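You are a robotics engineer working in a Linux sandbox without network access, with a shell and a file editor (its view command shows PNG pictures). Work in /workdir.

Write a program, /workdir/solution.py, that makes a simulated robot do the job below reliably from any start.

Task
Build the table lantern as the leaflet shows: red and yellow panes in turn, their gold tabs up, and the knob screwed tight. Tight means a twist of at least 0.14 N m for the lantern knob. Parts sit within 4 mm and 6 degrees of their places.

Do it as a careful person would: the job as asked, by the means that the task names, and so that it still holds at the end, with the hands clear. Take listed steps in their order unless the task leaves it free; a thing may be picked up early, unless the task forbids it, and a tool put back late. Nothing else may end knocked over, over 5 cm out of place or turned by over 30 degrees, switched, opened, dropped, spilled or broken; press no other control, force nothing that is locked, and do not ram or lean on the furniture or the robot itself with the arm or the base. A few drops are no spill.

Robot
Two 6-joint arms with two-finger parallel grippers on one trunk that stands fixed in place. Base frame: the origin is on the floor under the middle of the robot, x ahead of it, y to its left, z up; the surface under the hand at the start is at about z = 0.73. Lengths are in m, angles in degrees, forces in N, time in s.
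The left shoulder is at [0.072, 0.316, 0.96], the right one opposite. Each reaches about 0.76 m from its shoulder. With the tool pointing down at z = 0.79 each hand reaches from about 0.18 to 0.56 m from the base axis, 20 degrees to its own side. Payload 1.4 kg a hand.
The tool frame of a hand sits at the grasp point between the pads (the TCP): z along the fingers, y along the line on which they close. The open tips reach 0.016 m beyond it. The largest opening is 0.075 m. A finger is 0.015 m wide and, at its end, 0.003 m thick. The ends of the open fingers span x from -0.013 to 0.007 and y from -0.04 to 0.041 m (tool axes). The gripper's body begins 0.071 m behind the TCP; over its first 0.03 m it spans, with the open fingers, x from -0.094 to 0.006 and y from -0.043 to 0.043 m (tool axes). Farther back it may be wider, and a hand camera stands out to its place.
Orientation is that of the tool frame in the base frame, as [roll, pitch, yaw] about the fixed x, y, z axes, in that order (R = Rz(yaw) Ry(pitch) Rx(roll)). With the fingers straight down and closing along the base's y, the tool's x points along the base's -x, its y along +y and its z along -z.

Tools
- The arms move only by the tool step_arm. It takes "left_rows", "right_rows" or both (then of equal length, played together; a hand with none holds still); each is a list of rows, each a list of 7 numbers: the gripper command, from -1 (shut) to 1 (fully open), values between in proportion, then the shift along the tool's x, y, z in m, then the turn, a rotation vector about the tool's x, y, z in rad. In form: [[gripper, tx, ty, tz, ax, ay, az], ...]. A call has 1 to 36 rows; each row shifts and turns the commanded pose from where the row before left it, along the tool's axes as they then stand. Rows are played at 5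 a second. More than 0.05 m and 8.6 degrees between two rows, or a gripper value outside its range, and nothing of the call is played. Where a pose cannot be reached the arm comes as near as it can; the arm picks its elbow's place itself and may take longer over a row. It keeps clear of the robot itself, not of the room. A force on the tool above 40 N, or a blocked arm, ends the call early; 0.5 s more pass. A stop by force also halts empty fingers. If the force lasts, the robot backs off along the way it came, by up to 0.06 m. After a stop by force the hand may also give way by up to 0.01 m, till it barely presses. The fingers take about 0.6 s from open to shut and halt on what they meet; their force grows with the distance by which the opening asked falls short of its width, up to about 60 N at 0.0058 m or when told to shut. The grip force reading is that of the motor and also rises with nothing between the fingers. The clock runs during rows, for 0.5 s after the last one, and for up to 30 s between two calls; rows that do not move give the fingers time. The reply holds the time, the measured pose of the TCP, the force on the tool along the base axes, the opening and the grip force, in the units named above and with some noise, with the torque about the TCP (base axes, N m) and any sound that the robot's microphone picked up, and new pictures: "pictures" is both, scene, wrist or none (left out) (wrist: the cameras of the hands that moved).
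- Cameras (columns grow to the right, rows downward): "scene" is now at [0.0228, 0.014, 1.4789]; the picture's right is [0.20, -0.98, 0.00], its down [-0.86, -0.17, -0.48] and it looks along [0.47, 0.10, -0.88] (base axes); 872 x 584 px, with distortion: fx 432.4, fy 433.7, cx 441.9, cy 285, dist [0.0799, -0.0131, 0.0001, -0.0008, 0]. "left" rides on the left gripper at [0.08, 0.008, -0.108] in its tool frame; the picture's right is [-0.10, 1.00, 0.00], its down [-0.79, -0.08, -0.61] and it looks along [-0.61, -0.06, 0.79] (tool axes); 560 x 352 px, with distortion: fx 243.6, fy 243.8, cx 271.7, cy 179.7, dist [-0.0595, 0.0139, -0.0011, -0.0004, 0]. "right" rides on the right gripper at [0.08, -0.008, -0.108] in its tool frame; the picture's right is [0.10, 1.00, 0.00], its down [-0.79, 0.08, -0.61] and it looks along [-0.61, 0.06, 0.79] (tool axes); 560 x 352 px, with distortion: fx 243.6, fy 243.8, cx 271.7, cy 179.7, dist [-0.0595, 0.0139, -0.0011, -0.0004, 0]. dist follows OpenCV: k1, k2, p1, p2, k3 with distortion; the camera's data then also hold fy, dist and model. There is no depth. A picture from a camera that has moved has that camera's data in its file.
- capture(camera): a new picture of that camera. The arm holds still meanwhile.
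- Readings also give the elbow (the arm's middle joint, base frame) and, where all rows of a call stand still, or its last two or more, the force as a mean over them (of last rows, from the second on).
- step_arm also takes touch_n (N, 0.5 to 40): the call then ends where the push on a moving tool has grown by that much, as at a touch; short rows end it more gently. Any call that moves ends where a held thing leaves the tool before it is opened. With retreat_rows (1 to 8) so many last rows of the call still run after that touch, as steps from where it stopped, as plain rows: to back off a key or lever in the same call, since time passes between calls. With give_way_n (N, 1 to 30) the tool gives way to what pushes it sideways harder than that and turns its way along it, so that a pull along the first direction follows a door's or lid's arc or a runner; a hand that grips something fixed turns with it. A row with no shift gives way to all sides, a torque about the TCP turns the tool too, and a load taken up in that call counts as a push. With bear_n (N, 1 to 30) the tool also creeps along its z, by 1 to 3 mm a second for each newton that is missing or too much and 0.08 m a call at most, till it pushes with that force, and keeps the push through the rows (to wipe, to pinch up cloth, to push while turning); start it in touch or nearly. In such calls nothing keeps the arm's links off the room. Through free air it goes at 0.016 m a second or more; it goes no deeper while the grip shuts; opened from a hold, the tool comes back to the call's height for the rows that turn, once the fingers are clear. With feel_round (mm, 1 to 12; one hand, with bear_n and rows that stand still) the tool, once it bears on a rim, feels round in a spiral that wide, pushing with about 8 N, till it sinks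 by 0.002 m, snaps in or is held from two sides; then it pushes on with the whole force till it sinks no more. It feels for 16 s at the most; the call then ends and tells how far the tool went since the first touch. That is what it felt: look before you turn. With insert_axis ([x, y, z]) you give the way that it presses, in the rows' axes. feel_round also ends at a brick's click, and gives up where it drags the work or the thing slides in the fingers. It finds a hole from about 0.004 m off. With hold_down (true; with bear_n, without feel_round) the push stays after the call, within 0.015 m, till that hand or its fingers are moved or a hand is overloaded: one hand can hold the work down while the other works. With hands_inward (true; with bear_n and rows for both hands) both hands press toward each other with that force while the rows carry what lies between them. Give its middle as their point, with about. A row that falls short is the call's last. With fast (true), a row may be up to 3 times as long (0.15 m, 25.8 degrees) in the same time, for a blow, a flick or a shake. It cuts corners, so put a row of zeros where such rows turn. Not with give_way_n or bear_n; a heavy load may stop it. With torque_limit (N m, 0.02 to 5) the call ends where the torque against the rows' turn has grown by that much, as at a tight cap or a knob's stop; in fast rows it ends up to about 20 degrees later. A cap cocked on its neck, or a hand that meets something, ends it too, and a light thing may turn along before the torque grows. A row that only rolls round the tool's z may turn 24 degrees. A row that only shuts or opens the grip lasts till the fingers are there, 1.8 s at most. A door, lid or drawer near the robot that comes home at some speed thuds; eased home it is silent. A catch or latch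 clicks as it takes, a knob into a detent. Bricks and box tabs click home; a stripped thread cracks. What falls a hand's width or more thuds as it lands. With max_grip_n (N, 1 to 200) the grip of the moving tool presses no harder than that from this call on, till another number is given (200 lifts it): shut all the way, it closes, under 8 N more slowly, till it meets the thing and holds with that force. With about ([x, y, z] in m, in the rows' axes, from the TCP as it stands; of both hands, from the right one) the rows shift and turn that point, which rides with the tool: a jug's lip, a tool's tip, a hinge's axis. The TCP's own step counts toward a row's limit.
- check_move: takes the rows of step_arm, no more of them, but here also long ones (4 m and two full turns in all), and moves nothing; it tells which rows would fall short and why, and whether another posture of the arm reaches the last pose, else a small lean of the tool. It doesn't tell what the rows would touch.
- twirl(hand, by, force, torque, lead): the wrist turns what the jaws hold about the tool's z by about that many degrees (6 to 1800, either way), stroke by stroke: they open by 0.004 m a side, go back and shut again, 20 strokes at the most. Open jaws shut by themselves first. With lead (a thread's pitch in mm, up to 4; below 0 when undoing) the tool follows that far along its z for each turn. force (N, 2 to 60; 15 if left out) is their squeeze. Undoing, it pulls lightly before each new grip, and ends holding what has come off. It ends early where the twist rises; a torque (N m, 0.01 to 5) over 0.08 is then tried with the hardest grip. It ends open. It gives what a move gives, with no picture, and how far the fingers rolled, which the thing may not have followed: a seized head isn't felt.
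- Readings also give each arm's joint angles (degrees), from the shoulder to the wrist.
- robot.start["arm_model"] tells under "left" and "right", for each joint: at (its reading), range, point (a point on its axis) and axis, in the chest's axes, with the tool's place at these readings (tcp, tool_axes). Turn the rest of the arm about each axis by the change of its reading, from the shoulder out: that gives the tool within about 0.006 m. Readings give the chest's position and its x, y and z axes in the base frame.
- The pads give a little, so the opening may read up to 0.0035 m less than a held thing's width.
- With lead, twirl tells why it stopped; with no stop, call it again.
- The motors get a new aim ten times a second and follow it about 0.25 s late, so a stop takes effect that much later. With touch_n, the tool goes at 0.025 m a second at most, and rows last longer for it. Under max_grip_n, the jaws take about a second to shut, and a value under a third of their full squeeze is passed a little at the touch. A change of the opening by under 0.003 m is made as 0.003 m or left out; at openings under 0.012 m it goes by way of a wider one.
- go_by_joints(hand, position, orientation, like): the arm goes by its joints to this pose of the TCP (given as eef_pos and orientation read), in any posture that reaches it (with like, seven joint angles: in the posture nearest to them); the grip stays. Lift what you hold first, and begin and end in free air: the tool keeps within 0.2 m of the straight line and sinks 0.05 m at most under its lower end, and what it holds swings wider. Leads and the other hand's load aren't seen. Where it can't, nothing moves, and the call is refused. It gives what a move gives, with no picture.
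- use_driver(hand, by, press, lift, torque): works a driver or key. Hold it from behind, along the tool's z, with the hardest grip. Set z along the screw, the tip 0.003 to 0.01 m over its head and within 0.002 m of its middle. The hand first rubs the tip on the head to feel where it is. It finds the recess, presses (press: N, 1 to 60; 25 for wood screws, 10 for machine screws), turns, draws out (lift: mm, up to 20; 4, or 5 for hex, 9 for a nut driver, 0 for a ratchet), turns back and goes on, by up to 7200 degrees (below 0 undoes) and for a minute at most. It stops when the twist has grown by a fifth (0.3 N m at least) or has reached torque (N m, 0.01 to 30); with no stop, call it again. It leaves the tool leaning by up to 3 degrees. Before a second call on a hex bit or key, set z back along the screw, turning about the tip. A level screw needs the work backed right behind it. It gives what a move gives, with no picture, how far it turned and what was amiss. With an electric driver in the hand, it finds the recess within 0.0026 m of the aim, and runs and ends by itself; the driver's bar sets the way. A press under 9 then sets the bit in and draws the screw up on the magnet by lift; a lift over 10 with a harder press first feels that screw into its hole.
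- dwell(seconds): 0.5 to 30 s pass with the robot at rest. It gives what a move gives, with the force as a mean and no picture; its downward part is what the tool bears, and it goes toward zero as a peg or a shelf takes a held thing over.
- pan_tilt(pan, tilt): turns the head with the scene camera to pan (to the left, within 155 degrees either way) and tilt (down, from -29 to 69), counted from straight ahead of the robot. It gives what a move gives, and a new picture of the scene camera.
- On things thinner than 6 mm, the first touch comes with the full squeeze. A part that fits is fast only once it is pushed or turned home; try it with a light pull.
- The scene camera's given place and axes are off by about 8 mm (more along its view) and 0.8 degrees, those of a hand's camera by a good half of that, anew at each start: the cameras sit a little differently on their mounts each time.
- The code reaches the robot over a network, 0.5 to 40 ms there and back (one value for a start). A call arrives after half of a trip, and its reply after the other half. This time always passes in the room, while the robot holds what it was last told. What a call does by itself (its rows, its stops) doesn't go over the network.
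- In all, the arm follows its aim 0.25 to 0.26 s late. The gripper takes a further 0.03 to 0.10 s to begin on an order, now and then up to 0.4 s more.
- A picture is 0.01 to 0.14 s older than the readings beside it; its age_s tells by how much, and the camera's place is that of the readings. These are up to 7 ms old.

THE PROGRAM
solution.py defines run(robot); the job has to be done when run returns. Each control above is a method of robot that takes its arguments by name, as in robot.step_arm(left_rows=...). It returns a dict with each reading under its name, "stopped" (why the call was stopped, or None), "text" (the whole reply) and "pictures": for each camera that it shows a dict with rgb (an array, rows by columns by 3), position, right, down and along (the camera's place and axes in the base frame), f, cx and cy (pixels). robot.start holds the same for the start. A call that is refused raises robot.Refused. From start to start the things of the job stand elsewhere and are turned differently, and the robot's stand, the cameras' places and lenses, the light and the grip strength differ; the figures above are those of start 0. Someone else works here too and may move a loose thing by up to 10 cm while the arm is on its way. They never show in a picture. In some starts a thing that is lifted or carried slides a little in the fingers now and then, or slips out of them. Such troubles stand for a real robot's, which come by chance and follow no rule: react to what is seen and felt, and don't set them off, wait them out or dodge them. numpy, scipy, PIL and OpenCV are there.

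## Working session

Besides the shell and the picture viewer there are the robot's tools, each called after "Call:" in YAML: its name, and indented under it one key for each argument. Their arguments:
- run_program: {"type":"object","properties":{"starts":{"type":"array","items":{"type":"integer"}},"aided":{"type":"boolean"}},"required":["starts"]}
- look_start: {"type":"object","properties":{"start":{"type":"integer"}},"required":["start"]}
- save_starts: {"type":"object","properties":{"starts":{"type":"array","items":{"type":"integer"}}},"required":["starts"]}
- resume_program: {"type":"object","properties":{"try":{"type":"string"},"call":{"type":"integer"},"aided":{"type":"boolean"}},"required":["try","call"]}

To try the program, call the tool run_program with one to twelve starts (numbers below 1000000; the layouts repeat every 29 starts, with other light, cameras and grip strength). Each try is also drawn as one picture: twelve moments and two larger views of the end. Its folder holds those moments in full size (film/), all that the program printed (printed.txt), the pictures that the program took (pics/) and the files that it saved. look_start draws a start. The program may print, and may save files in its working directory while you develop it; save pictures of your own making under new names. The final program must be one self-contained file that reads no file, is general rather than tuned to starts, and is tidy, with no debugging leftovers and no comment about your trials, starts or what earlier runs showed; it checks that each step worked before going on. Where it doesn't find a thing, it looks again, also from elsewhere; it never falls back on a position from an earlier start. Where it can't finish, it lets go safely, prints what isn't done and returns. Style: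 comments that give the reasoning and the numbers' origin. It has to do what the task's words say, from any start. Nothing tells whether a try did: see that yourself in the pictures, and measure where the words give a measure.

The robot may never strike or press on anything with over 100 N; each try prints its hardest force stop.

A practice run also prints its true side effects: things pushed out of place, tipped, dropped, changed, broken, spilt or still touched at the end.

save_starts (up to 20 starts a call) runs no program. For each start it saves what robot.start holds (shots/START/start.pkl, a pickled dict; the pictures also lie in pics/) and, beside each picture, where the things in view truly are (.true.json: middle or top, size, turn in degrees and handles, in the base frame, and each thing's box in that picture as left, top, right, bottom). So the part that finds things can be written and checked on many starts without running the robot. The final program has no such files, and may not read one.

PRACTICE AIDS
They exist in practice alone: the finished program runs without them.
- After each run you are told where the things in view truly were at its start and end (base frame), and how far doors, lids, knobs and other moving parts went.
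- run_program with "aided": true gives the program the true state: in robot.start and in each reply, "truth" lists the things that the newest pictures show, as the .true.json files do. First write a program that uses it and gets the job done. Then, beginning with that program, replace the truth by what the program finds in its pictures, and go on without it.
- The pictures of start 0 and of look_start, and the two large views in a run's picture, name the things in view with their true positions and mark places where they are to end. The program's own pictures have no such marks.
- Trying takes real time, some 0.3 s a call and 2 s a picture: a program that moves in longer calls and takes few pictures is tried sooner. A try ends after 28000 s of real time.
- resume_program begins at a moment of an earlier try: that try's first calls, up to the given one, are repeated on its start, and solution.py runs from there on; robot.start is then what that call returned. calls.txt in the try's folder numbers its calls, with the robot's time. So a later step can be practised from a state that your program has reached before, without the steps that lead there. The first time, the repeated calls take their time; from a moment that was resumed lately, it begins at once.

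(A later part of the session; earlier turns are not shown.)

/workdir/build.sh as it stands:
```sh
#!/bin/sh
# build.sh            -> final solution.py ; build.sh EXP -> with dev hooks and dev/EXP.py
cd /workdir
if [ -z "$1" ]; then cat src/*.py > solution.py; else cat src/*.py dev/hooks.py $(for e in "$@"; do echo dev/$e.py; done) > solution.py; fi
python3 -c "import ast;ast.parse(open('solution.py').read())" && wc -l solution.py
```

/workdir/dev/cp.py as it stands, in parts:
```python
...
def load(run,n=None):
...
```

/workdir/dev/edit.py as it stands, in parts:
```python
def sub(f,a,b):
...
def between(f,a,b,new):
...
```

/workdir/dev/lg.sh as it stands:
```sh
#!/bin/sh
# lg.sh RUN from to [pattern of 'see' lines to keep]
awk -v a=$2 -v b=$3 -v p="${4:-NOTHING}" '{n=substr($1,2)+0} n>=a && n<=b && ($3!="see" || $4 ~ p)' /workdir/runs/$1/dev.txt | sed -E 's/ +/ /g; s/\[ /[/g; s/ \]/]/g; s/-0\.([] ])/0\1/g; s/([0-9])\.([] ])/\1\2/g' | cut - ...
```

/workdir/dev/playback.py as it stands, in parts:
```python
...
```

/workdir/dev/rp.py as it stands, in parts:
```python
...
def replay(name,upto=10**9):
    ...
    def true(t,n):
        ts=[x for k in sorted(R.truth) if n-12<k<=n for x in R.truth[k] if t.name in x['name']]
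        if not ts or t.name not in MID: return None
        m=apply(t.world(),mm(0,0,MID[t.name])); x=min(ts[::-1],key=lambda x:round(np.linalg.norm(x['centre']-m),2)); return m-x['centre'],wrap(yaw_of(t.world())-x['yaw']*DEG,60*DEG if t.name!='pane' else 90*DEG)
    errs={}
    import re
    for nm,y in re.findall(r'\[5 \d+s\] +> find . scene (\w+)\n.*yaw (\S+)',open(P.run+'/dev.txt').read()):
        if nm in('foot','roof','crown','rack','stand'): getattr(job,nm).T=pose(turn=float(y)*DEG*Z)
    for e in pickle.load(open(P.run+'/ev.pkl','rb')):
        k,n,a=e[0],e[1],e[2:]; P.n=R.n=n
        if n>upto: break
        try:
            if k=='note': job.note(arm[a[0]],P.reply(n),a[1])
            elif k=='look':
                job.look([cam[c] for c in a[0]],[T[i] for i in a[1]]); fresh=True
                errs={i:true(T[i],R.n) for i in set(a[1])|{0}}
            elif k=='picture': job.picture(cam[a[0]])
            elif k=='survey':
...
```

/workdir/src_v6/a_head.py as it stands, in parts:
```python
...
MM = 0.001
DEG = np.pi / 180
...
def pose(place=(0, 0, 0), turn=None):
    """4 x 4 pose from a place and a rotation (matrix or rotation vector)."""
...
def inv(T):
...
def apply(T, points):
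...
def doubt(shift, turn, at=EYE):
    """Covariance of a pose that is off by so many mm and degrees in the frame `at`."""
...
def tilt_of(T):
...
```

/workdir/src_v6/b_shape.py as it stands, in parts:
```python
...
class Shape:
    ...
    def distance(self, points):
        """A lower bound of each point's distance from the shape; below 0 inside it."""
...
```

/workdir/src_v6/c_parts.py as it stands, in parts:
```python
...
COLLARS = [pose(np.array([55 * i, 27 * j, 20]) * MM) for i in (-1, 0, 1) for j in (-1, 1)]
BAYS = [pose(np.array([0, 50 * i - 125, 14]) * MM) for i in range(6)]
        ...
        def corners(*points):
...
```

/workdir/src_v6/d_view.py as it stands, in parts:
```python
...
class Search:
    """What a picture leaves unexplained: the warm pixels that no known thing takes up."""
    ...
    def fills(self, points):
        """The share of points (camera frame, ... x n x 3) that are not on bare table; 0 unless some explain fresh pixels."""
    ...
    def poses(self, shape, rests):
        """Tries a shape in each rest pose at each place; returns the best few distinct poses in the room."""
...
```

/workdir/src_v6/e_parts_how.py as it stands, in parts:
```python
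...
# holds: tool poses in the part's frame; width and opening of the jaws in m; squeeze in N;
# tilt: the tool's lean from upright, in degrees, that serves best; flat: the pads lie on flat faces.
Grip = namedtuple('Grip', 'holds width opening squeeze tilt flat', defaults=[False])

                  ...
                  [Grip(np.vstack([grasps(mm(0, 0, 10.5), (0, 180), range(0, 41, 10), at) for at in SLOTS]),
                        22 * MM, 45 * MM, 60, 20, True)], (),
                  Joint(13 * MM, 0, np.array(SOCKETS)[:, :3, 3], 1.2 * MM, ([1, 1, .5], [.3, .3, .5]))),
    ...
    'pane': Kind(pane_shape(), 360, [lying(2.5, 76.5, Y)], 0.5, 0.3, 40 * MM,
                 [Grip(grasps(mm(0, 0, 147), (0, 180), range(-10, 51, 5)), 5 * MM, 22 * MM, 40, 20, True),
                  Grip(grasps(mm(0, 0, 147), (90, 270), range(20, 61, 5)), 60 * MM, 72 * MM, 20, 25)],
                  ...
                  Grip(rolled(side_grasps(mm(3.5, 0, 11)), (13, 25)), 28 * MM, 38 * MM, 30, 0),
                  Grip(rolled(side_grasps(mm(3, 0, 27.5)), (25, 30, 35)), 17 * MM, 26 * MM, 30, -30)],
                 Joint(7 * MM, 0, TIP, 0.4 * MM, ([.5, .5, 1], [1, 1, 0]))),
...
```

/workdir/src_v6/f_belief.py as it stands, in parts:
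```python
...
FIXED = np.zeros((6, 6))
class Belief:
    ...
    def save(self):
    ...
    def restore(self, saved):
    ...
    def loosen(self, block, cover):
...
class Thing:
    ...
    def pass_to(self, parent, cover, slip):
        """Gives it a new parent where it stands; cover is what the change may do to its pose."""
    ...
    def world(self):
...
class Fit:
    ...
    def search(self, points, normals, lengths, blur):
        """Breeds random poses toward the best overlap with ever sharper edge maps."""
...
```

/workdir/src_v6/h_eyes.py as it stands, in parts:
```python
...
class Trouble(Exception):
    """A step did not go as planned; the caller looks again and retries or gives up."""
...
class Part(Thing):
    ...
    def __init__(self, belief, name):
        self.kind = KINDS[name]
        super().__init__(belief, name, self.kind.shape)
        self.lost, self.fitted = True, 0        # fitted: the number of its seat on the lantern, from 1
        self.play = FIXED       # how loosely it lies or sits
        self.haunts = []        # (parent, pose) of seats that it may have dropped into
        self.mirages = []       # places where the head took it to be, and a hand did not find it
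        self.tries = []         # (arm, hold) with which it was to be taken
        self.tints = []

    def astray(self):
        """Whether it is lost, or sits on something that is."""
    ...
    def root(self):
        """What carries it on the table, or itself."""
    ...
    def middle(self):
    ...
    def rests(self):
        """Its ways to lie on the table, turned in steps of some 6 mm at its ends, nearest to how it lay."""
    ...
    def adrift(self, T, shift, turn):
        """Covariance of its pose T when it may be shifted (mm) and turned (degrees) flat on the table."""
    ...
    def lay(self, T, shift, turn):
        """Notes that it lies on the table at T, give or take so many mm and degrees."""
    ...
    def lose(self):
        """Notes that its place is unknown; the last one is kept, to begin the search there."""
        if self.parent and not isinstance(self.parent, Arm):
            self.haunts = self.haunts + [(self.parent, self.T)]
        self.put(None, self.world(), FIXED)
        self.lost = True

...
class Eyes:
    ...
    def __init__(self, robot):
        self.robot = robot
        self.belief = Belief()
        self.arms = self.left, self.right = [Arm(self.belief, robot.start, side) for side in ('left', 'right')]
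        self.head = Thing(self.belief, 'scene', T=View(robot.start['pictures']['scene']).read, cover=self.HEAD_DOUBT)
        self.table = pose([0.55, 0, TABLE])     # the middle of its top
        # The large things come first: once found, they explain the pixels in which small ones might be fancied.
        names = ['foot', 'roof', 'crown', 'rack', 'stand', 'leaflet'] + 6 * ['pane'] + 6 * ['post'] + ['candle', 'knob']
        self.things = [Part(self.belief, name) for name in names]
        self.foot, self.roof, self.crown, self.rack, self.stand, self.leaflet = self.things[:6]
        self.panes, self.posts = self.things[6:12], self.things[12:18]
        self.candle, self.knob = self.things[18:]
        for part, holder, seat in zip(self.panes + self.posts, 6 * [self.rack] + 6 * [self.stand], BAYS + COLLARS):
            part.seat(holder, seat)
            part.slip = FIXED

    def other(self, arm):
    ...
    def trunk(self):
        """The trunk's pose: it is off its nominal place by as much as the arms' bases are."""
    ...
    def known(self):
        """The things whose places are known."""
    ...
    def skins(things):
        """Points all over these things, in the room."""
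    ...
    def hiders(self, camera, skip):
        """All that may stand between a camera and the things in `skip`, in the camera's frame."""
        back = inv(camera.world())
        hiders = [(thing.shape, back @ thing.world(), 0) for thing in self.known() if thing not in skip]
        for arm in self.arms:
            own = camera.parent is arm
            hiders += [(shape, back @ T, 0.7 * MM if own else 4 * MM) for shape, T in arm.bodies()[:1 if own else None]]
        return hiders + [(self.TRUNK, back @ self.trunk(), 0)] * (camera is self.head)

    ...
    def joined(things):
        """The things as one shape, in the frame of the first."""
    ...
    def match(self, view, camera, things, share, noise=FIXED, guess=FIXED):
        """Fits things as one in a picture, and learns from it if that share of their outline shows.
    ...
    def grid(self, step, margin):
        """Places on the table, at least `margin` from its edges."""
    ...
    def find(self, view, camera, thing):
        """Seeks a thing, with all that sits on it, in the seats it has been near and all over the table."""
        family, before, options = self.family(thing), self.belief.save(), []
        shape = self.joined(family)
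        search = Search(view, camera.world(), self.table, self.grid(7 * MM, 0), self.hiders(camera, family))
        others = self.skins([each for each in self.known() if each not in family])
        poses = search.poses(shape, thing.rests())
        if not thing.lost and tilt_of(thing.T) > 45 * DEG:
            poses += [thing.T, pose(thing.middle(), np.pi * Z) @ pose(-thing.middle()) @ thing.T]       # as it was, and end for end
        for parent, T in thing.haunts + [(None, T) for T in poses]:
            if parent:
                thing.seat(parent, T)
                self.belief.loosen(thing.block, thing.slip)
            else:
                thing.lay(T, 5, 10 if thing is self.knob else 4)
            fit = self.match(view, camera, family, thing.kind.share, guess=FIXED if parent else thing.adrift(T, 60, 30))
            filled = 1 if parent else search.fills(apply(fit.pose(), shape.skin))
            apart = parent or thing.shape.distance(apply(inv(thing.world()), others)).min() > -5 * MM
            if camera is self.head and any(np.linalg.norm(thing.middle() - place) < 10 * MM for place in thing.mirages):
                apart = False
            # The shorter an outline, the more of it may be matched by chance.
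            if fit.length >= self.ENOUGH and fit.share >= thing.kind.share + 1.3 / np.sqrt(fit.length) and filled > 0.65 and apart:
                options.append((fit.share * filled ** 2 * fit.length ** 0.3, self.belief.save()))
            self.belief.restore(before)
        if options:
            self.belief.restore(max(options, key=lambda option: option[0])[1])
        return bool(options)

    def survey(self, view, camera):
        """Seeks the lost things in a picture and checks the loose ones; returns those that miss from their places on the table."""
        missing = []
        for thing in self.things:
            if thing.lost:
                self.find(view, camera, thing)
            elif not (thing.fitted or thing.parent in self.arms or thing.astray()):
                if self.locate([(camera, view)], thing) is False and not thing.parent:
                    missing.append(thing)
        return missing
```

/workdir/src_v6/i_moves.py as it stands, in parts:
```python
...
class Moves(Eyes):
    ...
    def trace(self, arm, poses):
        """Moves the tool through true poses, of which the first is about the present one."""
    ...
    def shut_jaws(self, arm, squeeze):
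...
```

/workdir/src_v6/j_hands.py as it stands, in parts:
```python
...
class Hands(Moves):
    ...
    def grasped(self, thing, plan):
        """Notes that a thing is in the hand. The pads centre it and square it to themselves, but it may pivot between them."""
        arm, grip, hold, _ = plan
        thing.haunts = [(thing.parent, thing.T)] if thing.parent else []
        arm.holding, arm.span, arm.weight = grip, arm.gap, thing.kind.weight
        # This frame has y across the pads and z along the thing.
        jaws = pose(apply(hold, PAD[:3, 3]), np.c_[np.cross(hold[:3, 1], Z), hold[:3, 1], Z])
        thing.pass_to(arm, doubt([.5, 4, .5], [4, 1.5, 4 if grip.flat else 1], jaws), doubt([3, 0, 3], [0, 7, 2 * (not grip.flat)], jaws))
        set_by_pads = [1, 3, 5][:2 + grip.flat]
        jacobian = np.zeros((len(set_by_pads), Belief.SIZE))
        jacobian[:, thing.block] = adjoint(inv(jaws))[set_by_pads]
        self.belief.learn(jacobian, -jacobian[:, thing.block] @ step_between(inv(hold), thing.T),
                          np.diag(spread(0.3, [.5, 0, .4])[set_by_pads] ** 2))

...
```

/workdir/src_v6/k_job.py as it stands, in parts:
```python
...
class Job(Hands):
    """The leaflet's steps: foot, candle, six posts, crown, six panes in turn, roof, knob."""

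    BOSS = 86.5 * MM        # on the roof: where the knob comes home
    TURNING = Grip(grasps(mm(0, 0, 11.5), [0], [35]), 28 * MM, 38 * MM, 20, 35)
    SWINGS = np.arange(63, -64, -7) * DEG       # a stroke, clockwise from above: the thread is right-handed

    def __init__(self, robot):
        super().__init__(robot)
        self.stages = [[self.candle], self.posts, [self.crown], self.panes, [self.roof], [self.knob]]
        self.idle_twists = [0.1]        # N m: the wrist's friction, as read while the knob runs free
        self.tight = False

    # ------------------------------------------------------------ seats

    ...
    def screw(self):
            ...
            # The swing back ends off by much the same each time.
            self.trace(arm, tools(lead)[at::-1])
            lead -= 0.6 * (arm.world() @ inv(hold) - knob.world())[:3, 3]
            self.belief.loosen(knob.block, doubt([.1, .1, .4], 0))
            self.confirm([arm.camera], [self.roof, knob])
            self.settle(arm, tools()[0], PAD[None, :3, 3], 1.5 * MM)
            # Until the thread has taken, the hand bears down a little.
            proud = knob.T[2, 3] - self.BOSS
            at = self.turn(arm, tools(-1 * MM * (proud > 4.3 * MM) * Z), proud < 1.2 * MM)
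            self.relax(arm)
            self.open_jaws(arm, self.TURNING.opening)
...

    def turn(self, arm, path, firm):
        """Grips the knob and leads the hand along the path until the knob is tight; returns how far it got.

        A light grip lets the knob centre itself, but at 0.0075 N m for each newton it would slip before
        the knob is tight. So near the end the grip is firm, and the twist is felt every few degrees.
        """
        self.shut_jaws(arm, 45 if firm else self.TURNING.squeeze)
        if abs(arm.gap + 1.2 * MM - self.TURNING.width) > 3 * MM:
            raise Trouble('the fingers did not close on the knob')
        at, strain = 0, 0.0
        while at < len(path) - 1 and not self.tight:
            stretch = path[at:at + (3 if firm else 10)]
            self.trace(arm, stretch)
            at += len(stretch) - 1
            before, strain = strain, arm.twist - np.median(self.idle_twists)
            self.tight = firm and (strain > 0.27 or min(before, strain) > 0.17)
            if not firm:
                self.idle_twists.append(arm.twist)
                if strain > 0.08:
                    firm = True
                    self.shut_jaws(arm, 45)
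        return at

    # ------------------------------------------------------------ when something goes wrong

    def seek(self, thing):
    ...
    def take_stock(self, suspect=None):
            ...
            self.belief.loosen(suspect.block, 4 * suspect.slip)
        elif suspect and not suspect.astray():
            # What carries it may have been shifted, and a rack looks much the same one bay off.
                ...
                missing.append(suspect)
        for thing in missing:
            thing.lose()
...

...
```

```bash
cd /workdir/dev && export OMP_NUM_THREADS=1 OPENBLAS_NUM_THREADS=1 && python3 - <<'E'
from edit import *
sub('h_eyes',"        return hiders + [(self.TRUNK, back @ self.trunk(), 0)] * (camera is self.head)","        return hiders + [(self.TRUNK, back, 3 * MM)]")
sub('h_eyes',"""        self.haunts = []        # (parent, pose) of seats that it may have dropped into
""","""        self.haunts = []        # (parent, pose) of seats and places where it may turn up when it is lost
""")
sub('h_eyes',"""        if self.parent and not isinstance(self.parent, Arm):
            self.haunts""","""        if not self.lost and not isinstance(self.parent, Arm):
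            self.haunts""")
sub('h_eyes',"""        for part, holder, seat in zip(self.panes + self.posts, 6 * [self.rack] + 6 * [self.stand], BAYS + COLLARS):
            part.seat(holder, seat)
            part.slip = FIXED
""","""        for parts, holder, seats in [(self.panes, self.rack, BAYS), (self.posts, self.stand, COLLARS)]:
            for part, seat in zip(parts, seats):
                part.seat(holder, seat)
                part.slip, part.haunts = FIXED, [(holder, each) for each in seats]
""")
between('h_eyes',"        for parent, T in thing.haunts + [(None, T) for T in poses]:","    def survey(","""        for parent, T in thing.haunts + [(None, T) for T in poses]:
            if parent:
                if parent.astray() or any(each.parent is parent and each.kind is thing.kind and np.linalg.norm(each.T - T, axis=0)[3] < 10 * MM
                                          for each in self.things if each is not thing):
                    continue
                thing.seat(parent, T)
                self.belief.loosen(thing.block, thing.slip)
            else:
                thing.lay(T, 5, 10 if thing is self.knob else 4)
            fit = self.match(view, camera, family, thing.kind.share, guess=FIXED if parent else thing.adrift(T, 60, 30))
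            filled = 1 if parent else search.fills(apply(fit.pose(), shape.skin))
            apart = parent or thing.shape.distance(apply(inv(thing.world()), others)).min() > -5 * MM
            if camera is self.head and any(np.linalg.norm(thing.middle() - place) < radius for place in thing.mirages):
                apart = False
            # The shorter an outline, the more of it may be matched by chance.
            if fit.length >= self.ENOUGH and fit.share >= thing.kind.share + 1.3 / np.sqrt(fit.length) and filled > 0.65 and apart:
                options.append((fit.share * filled ** 2 * fit.length ** 0.3, self.belief.save()))
            self.belief.restore(before)
        if options:
            self.belief.restore(max(options, key=lambda option: option[0])[1])
            thing.mirages = thing.mirages if camera is self.head else []
        return bool(options)

""")
sub('h_eyes',"""        poses = search.poses(shape, thing.rests())
""","""        poses = search.poses(shape, thing.rests())
        radius = np.linalg.norm(np.ptp(thing.shape.corners[:, :2], axis=0)) / 2
""")
between('k_job',"        elif suspect and not suspect.astray():","        for thing in missing:","""        elif suspect and not suspect.astray() and suspect.root() not in missing:
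            # What carries it may have been shifted, and a rack looks much the same one bay off.
            place = suspect.middle()
            self.find(view, self.head, suspect.root())
            if not suspect.fitted and np.linalg.norm(suspect.middle() - place) < 8 * MM:
                # The head sees it where a hand did not, so a hand has to look once more.
                suspect.mirages = suspect.mirages + [place]
                missing.append(suspect)
""")
E
cat edit.py; grep -n "def find" -A38 ../src/h_eyes.py | sed -n 12,60p
```

```text
def sub(f,a,b):
    f='/workdir/src/'+f+'.py' if '/' not in f else f
    s=open(f).read(); assert s.count(a)==1,(f,s.count(a),a); open(f,'w').write(s.replace(a,b))
def between(f,a,b,new):
    f='/workdir/src/'+f+'.py' if '/' not in f else f
    s=open(f).read(); i=s.index(a); j=s.index(b,i+1) if b else len(s); open(f,'w').write(s[:i]+new+s[j:])
227-
228-    def grid(self, step, margin):
229-        """Places on the table, at least `margin` from its edges."""
230-        x, y = (np.arange(margin - size / 2, size / 2 - margin, step) for size in TABLE_SIZE)
231-        return apply(self.table, np.stack(np.broadcast_arrays(x[:, None], y, 0), axis=-1).reshape(-1, 3))
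232-
233:    def find(self, view, camera, thing):
234-        """Seeks a thing, with all that sits on it, in the seats it has been near and all over the table."""
235-        family, before, options = self.family(thing), self.belief.save(), []
236-        shape = self.joined(family)
237-        search = Search(view, camera.world(), self.table, self.grid(7 * MM, 0), self.hiders(camera, family))
238-        others = self.skins([each for each in self.known() if each not in family])
239-        poses = search.poses(shape, thing.rests())
240-        radius = np.linalg.norm(np.ptp(thing.shape.corners[:, :2], axis=0)) / 2
241-        if not thing.lost and tilt_of(thing.T) > 45 * DEG:
242-            poses += [thing.T, pose(thing.middle(), np.pi * Z) @ pose(-thing.middle()) @ thing.T]       # as it was, and end for end
243-        for parent, T in thing.haunts + [(None, T) for T in poses]:
244-            if parent:
245-                if parent.astray() or any(each.parent is parent and each.kind is thing.kind and np.linalg.norm(each.T - T, axis=0)[3] < 10 * MM
246-                                          for each in self.things if each is not thing):
247-                    continue
248-                thing.seat(parent, T)
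249-                self.belief.loosen(thing.block, thing.slip)
250-            else:
251-                thing.lay(T, 5, 10 if thing is self.knob else 4)
252-            fit = self.match(view, camera, family, thing.kind.share, guess=FIXED if parent else thing.adrift(T, 60, 30))
253-            filled = 1 if parent else search.fills(apply(fit.pose(), shape.skin))
254-            apart = parent or thing.shape.distance(apply(inv(thing.world()), others)).min() > -5 * MM
255-            if camera is self.head and any(np.linalg.norm(thing.middle() - place) < radius for place in thing.mirages):
256-                apart = False
257-            # The shorter an outline, the more of it may be matched by chance.
258-            if fit.length >= self.ENOUGH and fit.share >= thing.kind.share + 1.3 / np.sqrt(fit.length) and filled > 0.65 and apart:
259-                options.append((fit.share * filled ** 2 * fit.length ** 0.3, self.belief.save()))
260-            self.belief.restore(before)
261-        if options:
262-            self.belief.restore(max(options, key=lambda option: option[0])[1])
263-            thing.mirages = thing.mirages if camera is self.head else []
264-        return bool(options)
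265-
266-    def survey(self, view, camera):
267-        """Seeks the lost things in a picture and checks the loose ones; returns those that miss from their places on the table."""
268-        missing = []
269-        for thing in self.things:
270-            if thing.lost:
271-                self.find(view, camera, thing)
```

```bash
cd /workdir/dev && export OMP_NUM_THREADS=1 OPENBLAS_NUM_THREADS=1 && python3 - <<'E'
from edit import *
between('h_eyes',"    def find(self, view, camera, thing):","            fit = self.match(view, camera, family","""    def vacant(self, thing, parent, T):
        \"\"\"Whether a seat is to be had: its place is known, and no like part sits in it.\"\"\"
        others = [each for each in self.things if each.parent is parent and each.kind is thing.kind and each is not thing]
        return not parent.astray() and all(np.linalg.norm((each.T - T)[:3, 3]) > 10 * MM for each in others)

    def find(self, view, camera, thing):
        \"\"\"Seeks a thing, with all that sits on it, in its haunts and all over the table.\"\"\"
        family, before, options = self.family(thing), self.belief.save(), []
        shape, radius = self.joined(family), np.linalg.norm(np.ptp(thing.shape.corners[:, :2], axis=0)) / 2
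        search = Search(view, camera.world(), self.table, self.grid(7 * MM, 0), self.hiders(camera, family))
        others = self.skins([each for each in self.known() if each not in family])
        poses = search.poses(shape, thing.rests())
        if not thing.lost:
            # It may be as it was or, if it lies on its side, end for end.
            poses += [thing.T] + [pose(thing.middle(), np.pi * Z) @ pose(-thing.middle()) @ thing.T] * int(tilt_of(thing.T) > 45 * DEG)
        haunts = [(parent, T) for parent, T in thing.haunts if not parent or self.vacant(thing, parent, T)]
        for parent, T in haunts + [(None, T) for T in poses]:
            if parent:
                thing.seat(parent, T)
                self.belief.loosen(thing.block, thing.slip)
            else:
                thing.lay(T, 5, 10 if thing is self.knob else 4)
""")
sub('k_job',"    SWINGS = np.arange(63, -64, -7) * DEG       # a stroke, clockwise from above: the thread is right-handed",
"    SWINGS = np.arange(63, -64, -7) * DEG       # a stroke, clockwise from above: the thread is right-handed\n    FIRM = 55               # N: the grip for the last strokes")
sub('k_job',"proud < 1.2 * MM)","proud < 1.7 * MM)")
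between('k_job',"    def turn(self, arm, path, firm):","    # ------------------------------------------------------------ when something goes wrong",'''    def turn(self, arm, path, firm):
        """Grips the knob and leads the hand along the path until the knob is tight; returns how far it got.

        A light grip lets the knob centre itself, but at 0.0075 N m for each newton it would slip before
        the knob is tight. So near the end the grip is firm, and the twist is felt every few degrees.
        The wrist's friction wanders by 0.06 N m, so the twist is taken well over the task's 0.14 N m.
        """
        self.shut_jaws(arm, self.FIRM if firm else self.TURNING.squeeze)
        if abs(arm.gap + 1.2 * MM - self.TURNING.width) > 3 * MM:
            raise Trouble('the fingers did not close on the knob')
        at, strain = 0, 0.0
        while at < len(path) - 1 and not self.tight:
            stretch = path[at:at + (10 if not firm else 3 if strain < 0.05 else 2)]
            self.trace(arm, stretch)
            at += len(stretch) - 1
            before, strain = strain, arm.twist - np.median(self.idle_twists)
            self.tight = firm and (strain > 0.27 or min(before, strain) > 0.21)
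            if not firm:
                self.idle_twists.append(arm.twist)
                if strain > 0.08:
                    firm = True
                    self.shut_jaws(arm, self.FIRM)
        return at

''')
E
cd /workdir && python3 dev/rp.py 033_start64:129 | cut -c1-300; grep -n "#128" /tmp/rp/033_start64/dev.txt
```

```text
033_start64
  tints [(172, [0.24, 0.3, 0.34]), (68, [0.6, 0.62, 0.62]), (78, [0.66, 0.68, 0.7]), (69, [0.2, 0.22, 0.24]), (163, [0.18, 0.2, 0.22]), (190, [0.69, 0.71, 0.73])]
033_start64 rms nan
211:[128 10s]        see foot True l#128 0.79/819 l#128 0.80/806 d [ 0. -0. -0.  0.  0. -0.] 
212:[128 10s]        see roof False l#128 0.10/514 l#128 0.20/587 d [0. 0. 0. 0. 0. 0.] 
213:[128 10s]        see crown False l#128 0.08/320 l#128 0.18/340 d [0. 0. 0. 0. 0. 0.] 
214:[128 10s]        see rack None l#128 0.37/2348 l#128 0.31/2324 d [0. 0. 0. 0. 0. 0.] 
215:[128 10s]        see leaflet None l#128 1.00/39 d [0. 0. 0. 0. 0. 0.] 
216:[128 10s]        see stand True l#128 0.47/390 l#128 0.50/392 d [-0.1 -0.   0.  -0.  -0.  -0. ] 
numpy/_core/fromnumeric.py:3860: RuntimeWarning: Mean of empty slice.
  return _methods._mean(a, axis=axis, dtype=dtype,
numpy/_core/_methods.py:144: RuntimeWarning: invalid value encountered in scalar divide
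  ret = ret.dtype.type(ret / rcount)
```

```bash
cd /workdir/dev && export OMP_NUM_THREADS=1 OPENBLAS_NUM_THREADS=1 && python3 - <<'E'
from edit import *
sub('/workdir/dev/rp.py',"    for e in pickle.load(open(P.run+'/ev.pkl','rb')):\n","    evs=pickle.load(open(P.run+'/ev.pkl','rb')); from collections import Counter; burst=Counter(e[1] for e in evs if e[0]=='seat')\n    for e in evs:\n        if e[0]=='seat' and burst[e[1]]>5: continue\n")
E
cd /workdir && python3 dev/rp.py 033_start64:129 2>/dev/null | cut -c1-300; grep -n "#128" /tmp/rp/033_start64/dev.txt;  grep "#128" runs/033_start64/dev.txt
```

```text
033_start64
  tints [(459, [0.21, 0.25, 0.29]), (264, [0.6, 0.61, 0.62]), (240, [0.66, 0.68, 0.7]), (191, [0.21, 0.23, 0.24]), (287, [0.17, 0.19, 0.22]), (348, [0.69, 0.7, 0.72])]
033_start64 rms nan
243:[128 10s]        see foot True l#128 0.80/1391 d [ 0. -0.  0.  0.  0. -0.] 
244:[128 10s]        see roof True l#128 0.55/347 l#128 0.64/342 d [ 1.4  0.7  0.  -0.   0.  -1.2] 
245:[128 10s]        see crown True l#128 0.78/763 l#128 0.79/767 d [ 0.  0.  0.  0. -0.  0.] 
246:[128 10s]        see rack True l#128 0.66/859 l#128 0.47/750 d [-0. -0.  0. -0. -0.  0.] 
247:[128 10s]        see leaflet True l#128 0.91/50 d [ 0.  0.  0.  0. -0. -0.] 
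248:[128 10s]        see stand True l#128 0.65/281 l#128 0.68/278 d [ 0. -0.  0. -0. -0. -0.] 
249:[128 10s]        see post1 True l#128 0.70/121 d [ 0.   0.  -0.  -0.1  0.  -0. ] 
[128 332s]        see foot True l#128 0.80/1390 d [ 0. -0.  0.  0.  0. -0.] 
[128 332s]        see roof True l#128 0.55/346 l#128 0.62/340 d [ 0.1 -0.  -0.  -0.  -0.  -0. ] 
[128 332s]        see crown True l#128 0.73/853 l#128 0.73/845 d [ 0.  0.  0.  0. -0. -0.] 
[128 332s]        see rack True l#128 0.62/928 l#128 0.42/774 d [ 0. -0.  0. -0. -0.  0.] 
[128 332s]        see leaflet None l#128 0.92/49 d [0. 0. 0. 0. 0. 0.] 
[128 332s]        see stand False l#128 0.32/621 l#128 0.30/599 d [0. 0. 0. 0. 0. 0.] 
[128 332s]        see post1 True l#128 0.71/127 d [ 0.   0.  -0.  -0.1  0.  -0. ] 
```

```bash
cd /workdir && W=170 dev/lg.sh 033_start64 14 56 'knob'
```

```text
[15 71s] < watch True q [51 5 108 67 10 112] d 0.28
[16 71s] > park right
[17 77s] CHECKPOINT 17 cpu 32
[17 77s] > place_foot
[17 77s] CHECKPOINT 17 cpu 32
[17 77s] > peer [186.4 61.2 744]
[17 77s] > watch left [186.4 61.2 744] 0.9599 None
[19 87s] < watch True q [-59 2 119 58 10 107] d 0.29
[20 87s] see knob True l#20 0.80/144 l#20 0.80/144 d [-0.3 0.3 0 0 0 0] 
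[20 87s] > find . left knob
[20 87s] < find True [185.6 41.7 744] yaw 87.3 tilt 90.0
[20 87s] > shunt knob .
[20 87s] > watch left [226.2 -119.7 779] 0.4363 -2.443 [] []
[20 87s] < watch False q [-59 2 120 58 10 107] d 0.32
[20 87s] > park left
[22 124s] > take knob plan(right w17)
[26 135s] see knob True r#26 0.86/211 d [-0.3 0.3 0 0 0 -0.9] 
[27 136s] line to [202.8 68.5 772.3] miss [0 -3.1 -3.2 -0.7 0.1 0.1] F [1 2 1] w 0.0 gap 26.5
[28 136s] see knob True r#28 0.82/210 d [-0.2 0.1 0 0 0 0] 
[29 138s] line to [191.8 69.1 753.5] miss [-0.2 -0.7 0.2 -0.3 0 0] F [2 0 2] w 0.0 gap 26.5
[29 138s] settle [0.2 0.7 -0.2] -> [0.2 0.7 -0.2] max 0.8 in 0
[31 140s] shut 30 gap 14.4
[32 143s] line to [209.4 67.6 784.2] miss [-0.3 1.1 -1.1 0.2 0.1 -0.1] F [-4 -5 -2] w 0.3 gap 14.4
[33 147s] > watch left [226.2 -119.7 779] 0.4363 -2.443 [] []
[34 154s] < watch True q [-69 -8 122 29 2 4] d 0.34
[34 154s] > put_down knob [226.2 -119.7 744] yaw 0.0 tilt 90.0
[37 154s] see knob False l#35 0.48/63 r#36 0.26/200 s#37 0.29/57 l#35 0.73/77 r#36 0.33/202 s#37 0.61/59 d [0 0 0 0 0 0] 
[37 154s] TROUBLE in put_down the knob is not where it was
[37 154s] > take_stock knob
[37 154s] > withdraw
[39 157s] > park left
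[40 164s] > park right
[42 170s] > shunt knob .
[42 170s] > watch left [222.3 -394.3 779] 0.4363 -2.791 [] []
[44 186s] < watch True q [-73 28 83 23 11 13] d 0.39
[45 193s] > put_down knob [222.3 -394.3 744] yaw 0.0 tilt 90.0
[48 193s] see knob None l#46 0.75/72 r#47 0.31/204 s#48 0.70/53 l#46 0.72/76 r#47 0.25/204 s#48 0.68/53 d [-1.3 4.6 -7.9 3 -7.8 -4.9] 
[49 197s] line to [252.9 -391.7 756.9] miss [2.7 -1.5 0.3 -0.1 -0.8 -0.2] F [-4 1 0] w 0.3 gap 14.4
[49 197s] > let_go right
[52 201s] line to [260.4 -405.3 780.1] miss [2.1 -0.7 0.2 -0.2 -0.2 0.1] F [-1 0 -2] w 0.0 gap 26.5
[55 201s] see knob True l#53 0.45/112 r#54 0.40/197 s#55 0.51/79 l#53 0.82/107 r#54 0.43/195 s#55 0.68/80 d [-3.8 3.5 0 0 0 -10.1] 
[55 201s] CHECKPOINT 55 cpu 73
[55 201s] > add_one [candle]
[56 201s] see knob True s#56 0.68/82 s#56 0.69/81 d [0 -0.2 0 0 0 -0.2] 
[56 201s] > watch left [356.4 149.4 793] 0.4363 -2.138 [] []
```

```bash
cd /workdir && export OMP_NUM_THREADS=1 OPENBLAS_NUM_THREADS=1 && BOX="(180,20,380,200)" S=2.5 C=4 python3 dev/ov.py 033_start64 28 36 47 54
```

```text
(no output)
```

View /workdir/view/ov.png

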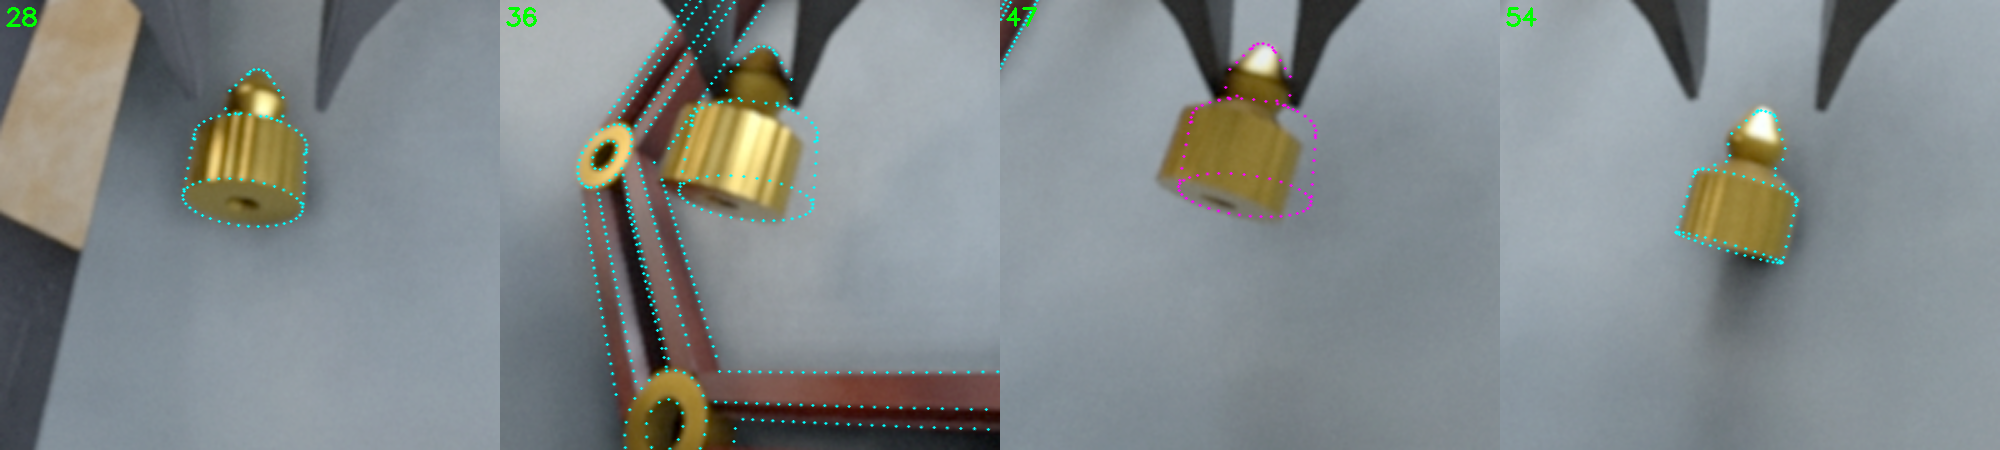

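```bash
cd /workdir/dev && export OMP_NUM_THREADS=1 OPENBLAS_NUM_THREADS=1 && grep -n "\.flat\b" ../src/*.py *.py | cut -c1-150; python3 - <<'E'
from edit import *
sub('e_parts_how',"""# tilt: the tool's lean from upright, in degrees, that serves best; flat: the pads lie on flat faces.
Grip = namedtuple('Grip', 'holds width opening squeeze tilt flat', defaults=[False])""","""# tilt: the tool's lean from upright, in degrees, that serves best; contact: what the pads lie on.
BALL, ROD, FACES = 1, 2, 3      # the number of the part's freedoms that the pads then set
Grip = namedtuple('Grip', 'holds width opening squeeze tilt contact', defaults=[ROD])""")
sub('e_parts_how',"60, 20, True)], (),","60, 20, FACES)], (),")
sub('e_parts_how',"40, 20, True),","40, 20, FACES),")
sub('e_parts_how',"17 * MM, 26 * MM, 30, -30)]","17 * MM, 26 * MM, 30, -30, BALL)]")
sub('j_hands',"""        thing.pass_to(arm, doubt([.5, 4, .5], [4, 1.5, 4 if grip.flat else 1], jaws), doubt([3, 0, 3], [0, 7, 2 * (not grip.flat)], jaws))
        set_by_pads = [1, 3, 5][:2 + grip.flat]
""","""        thing.pass_to(arm, doubt([.5, 4, .5], [4, 1.5, 4 if grip.contact == FACES else 1], jaws),
                      doubt([3, 0, 3], [7 * (grip.contact == BALL), 7, 2 * (grip.contact < FACES)], jaws))
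        set_by_pads = [1, 3, 5][:grip.contact]
""")
E
cd /workdir && HOOKS=1 python3 dev/sim.py 6 2>&1 | tail -5 && ./build.sh events full
```

```text
../src/j_hands.py:165:        thing.pass_to(arm, doubt([.5, 4, .5], [4, 1.5, 4 if grip.flat else 1], jaws), doubt([3, 0, 3], [0, 7, 2 * (not grip.flat
../src/j_hands.py:166:        set_by_pads = [1, 3, 5][:2 + grip.flat]
6 sim 781 cpu 73 calls 352 pics 258 foot[354 145] conv 13.0 [knob->[ 279 -114]] caR25/18 poL5/15 poL5/20 poL25/33 poL25/39 poL25/39 poL25/39 crL20/35 paL30/20 paL30/19 paL25/17 paL25/18 paL35/16 paL30/17 roR40/18 knR85/37 screwL 17
2423 solution.py
```

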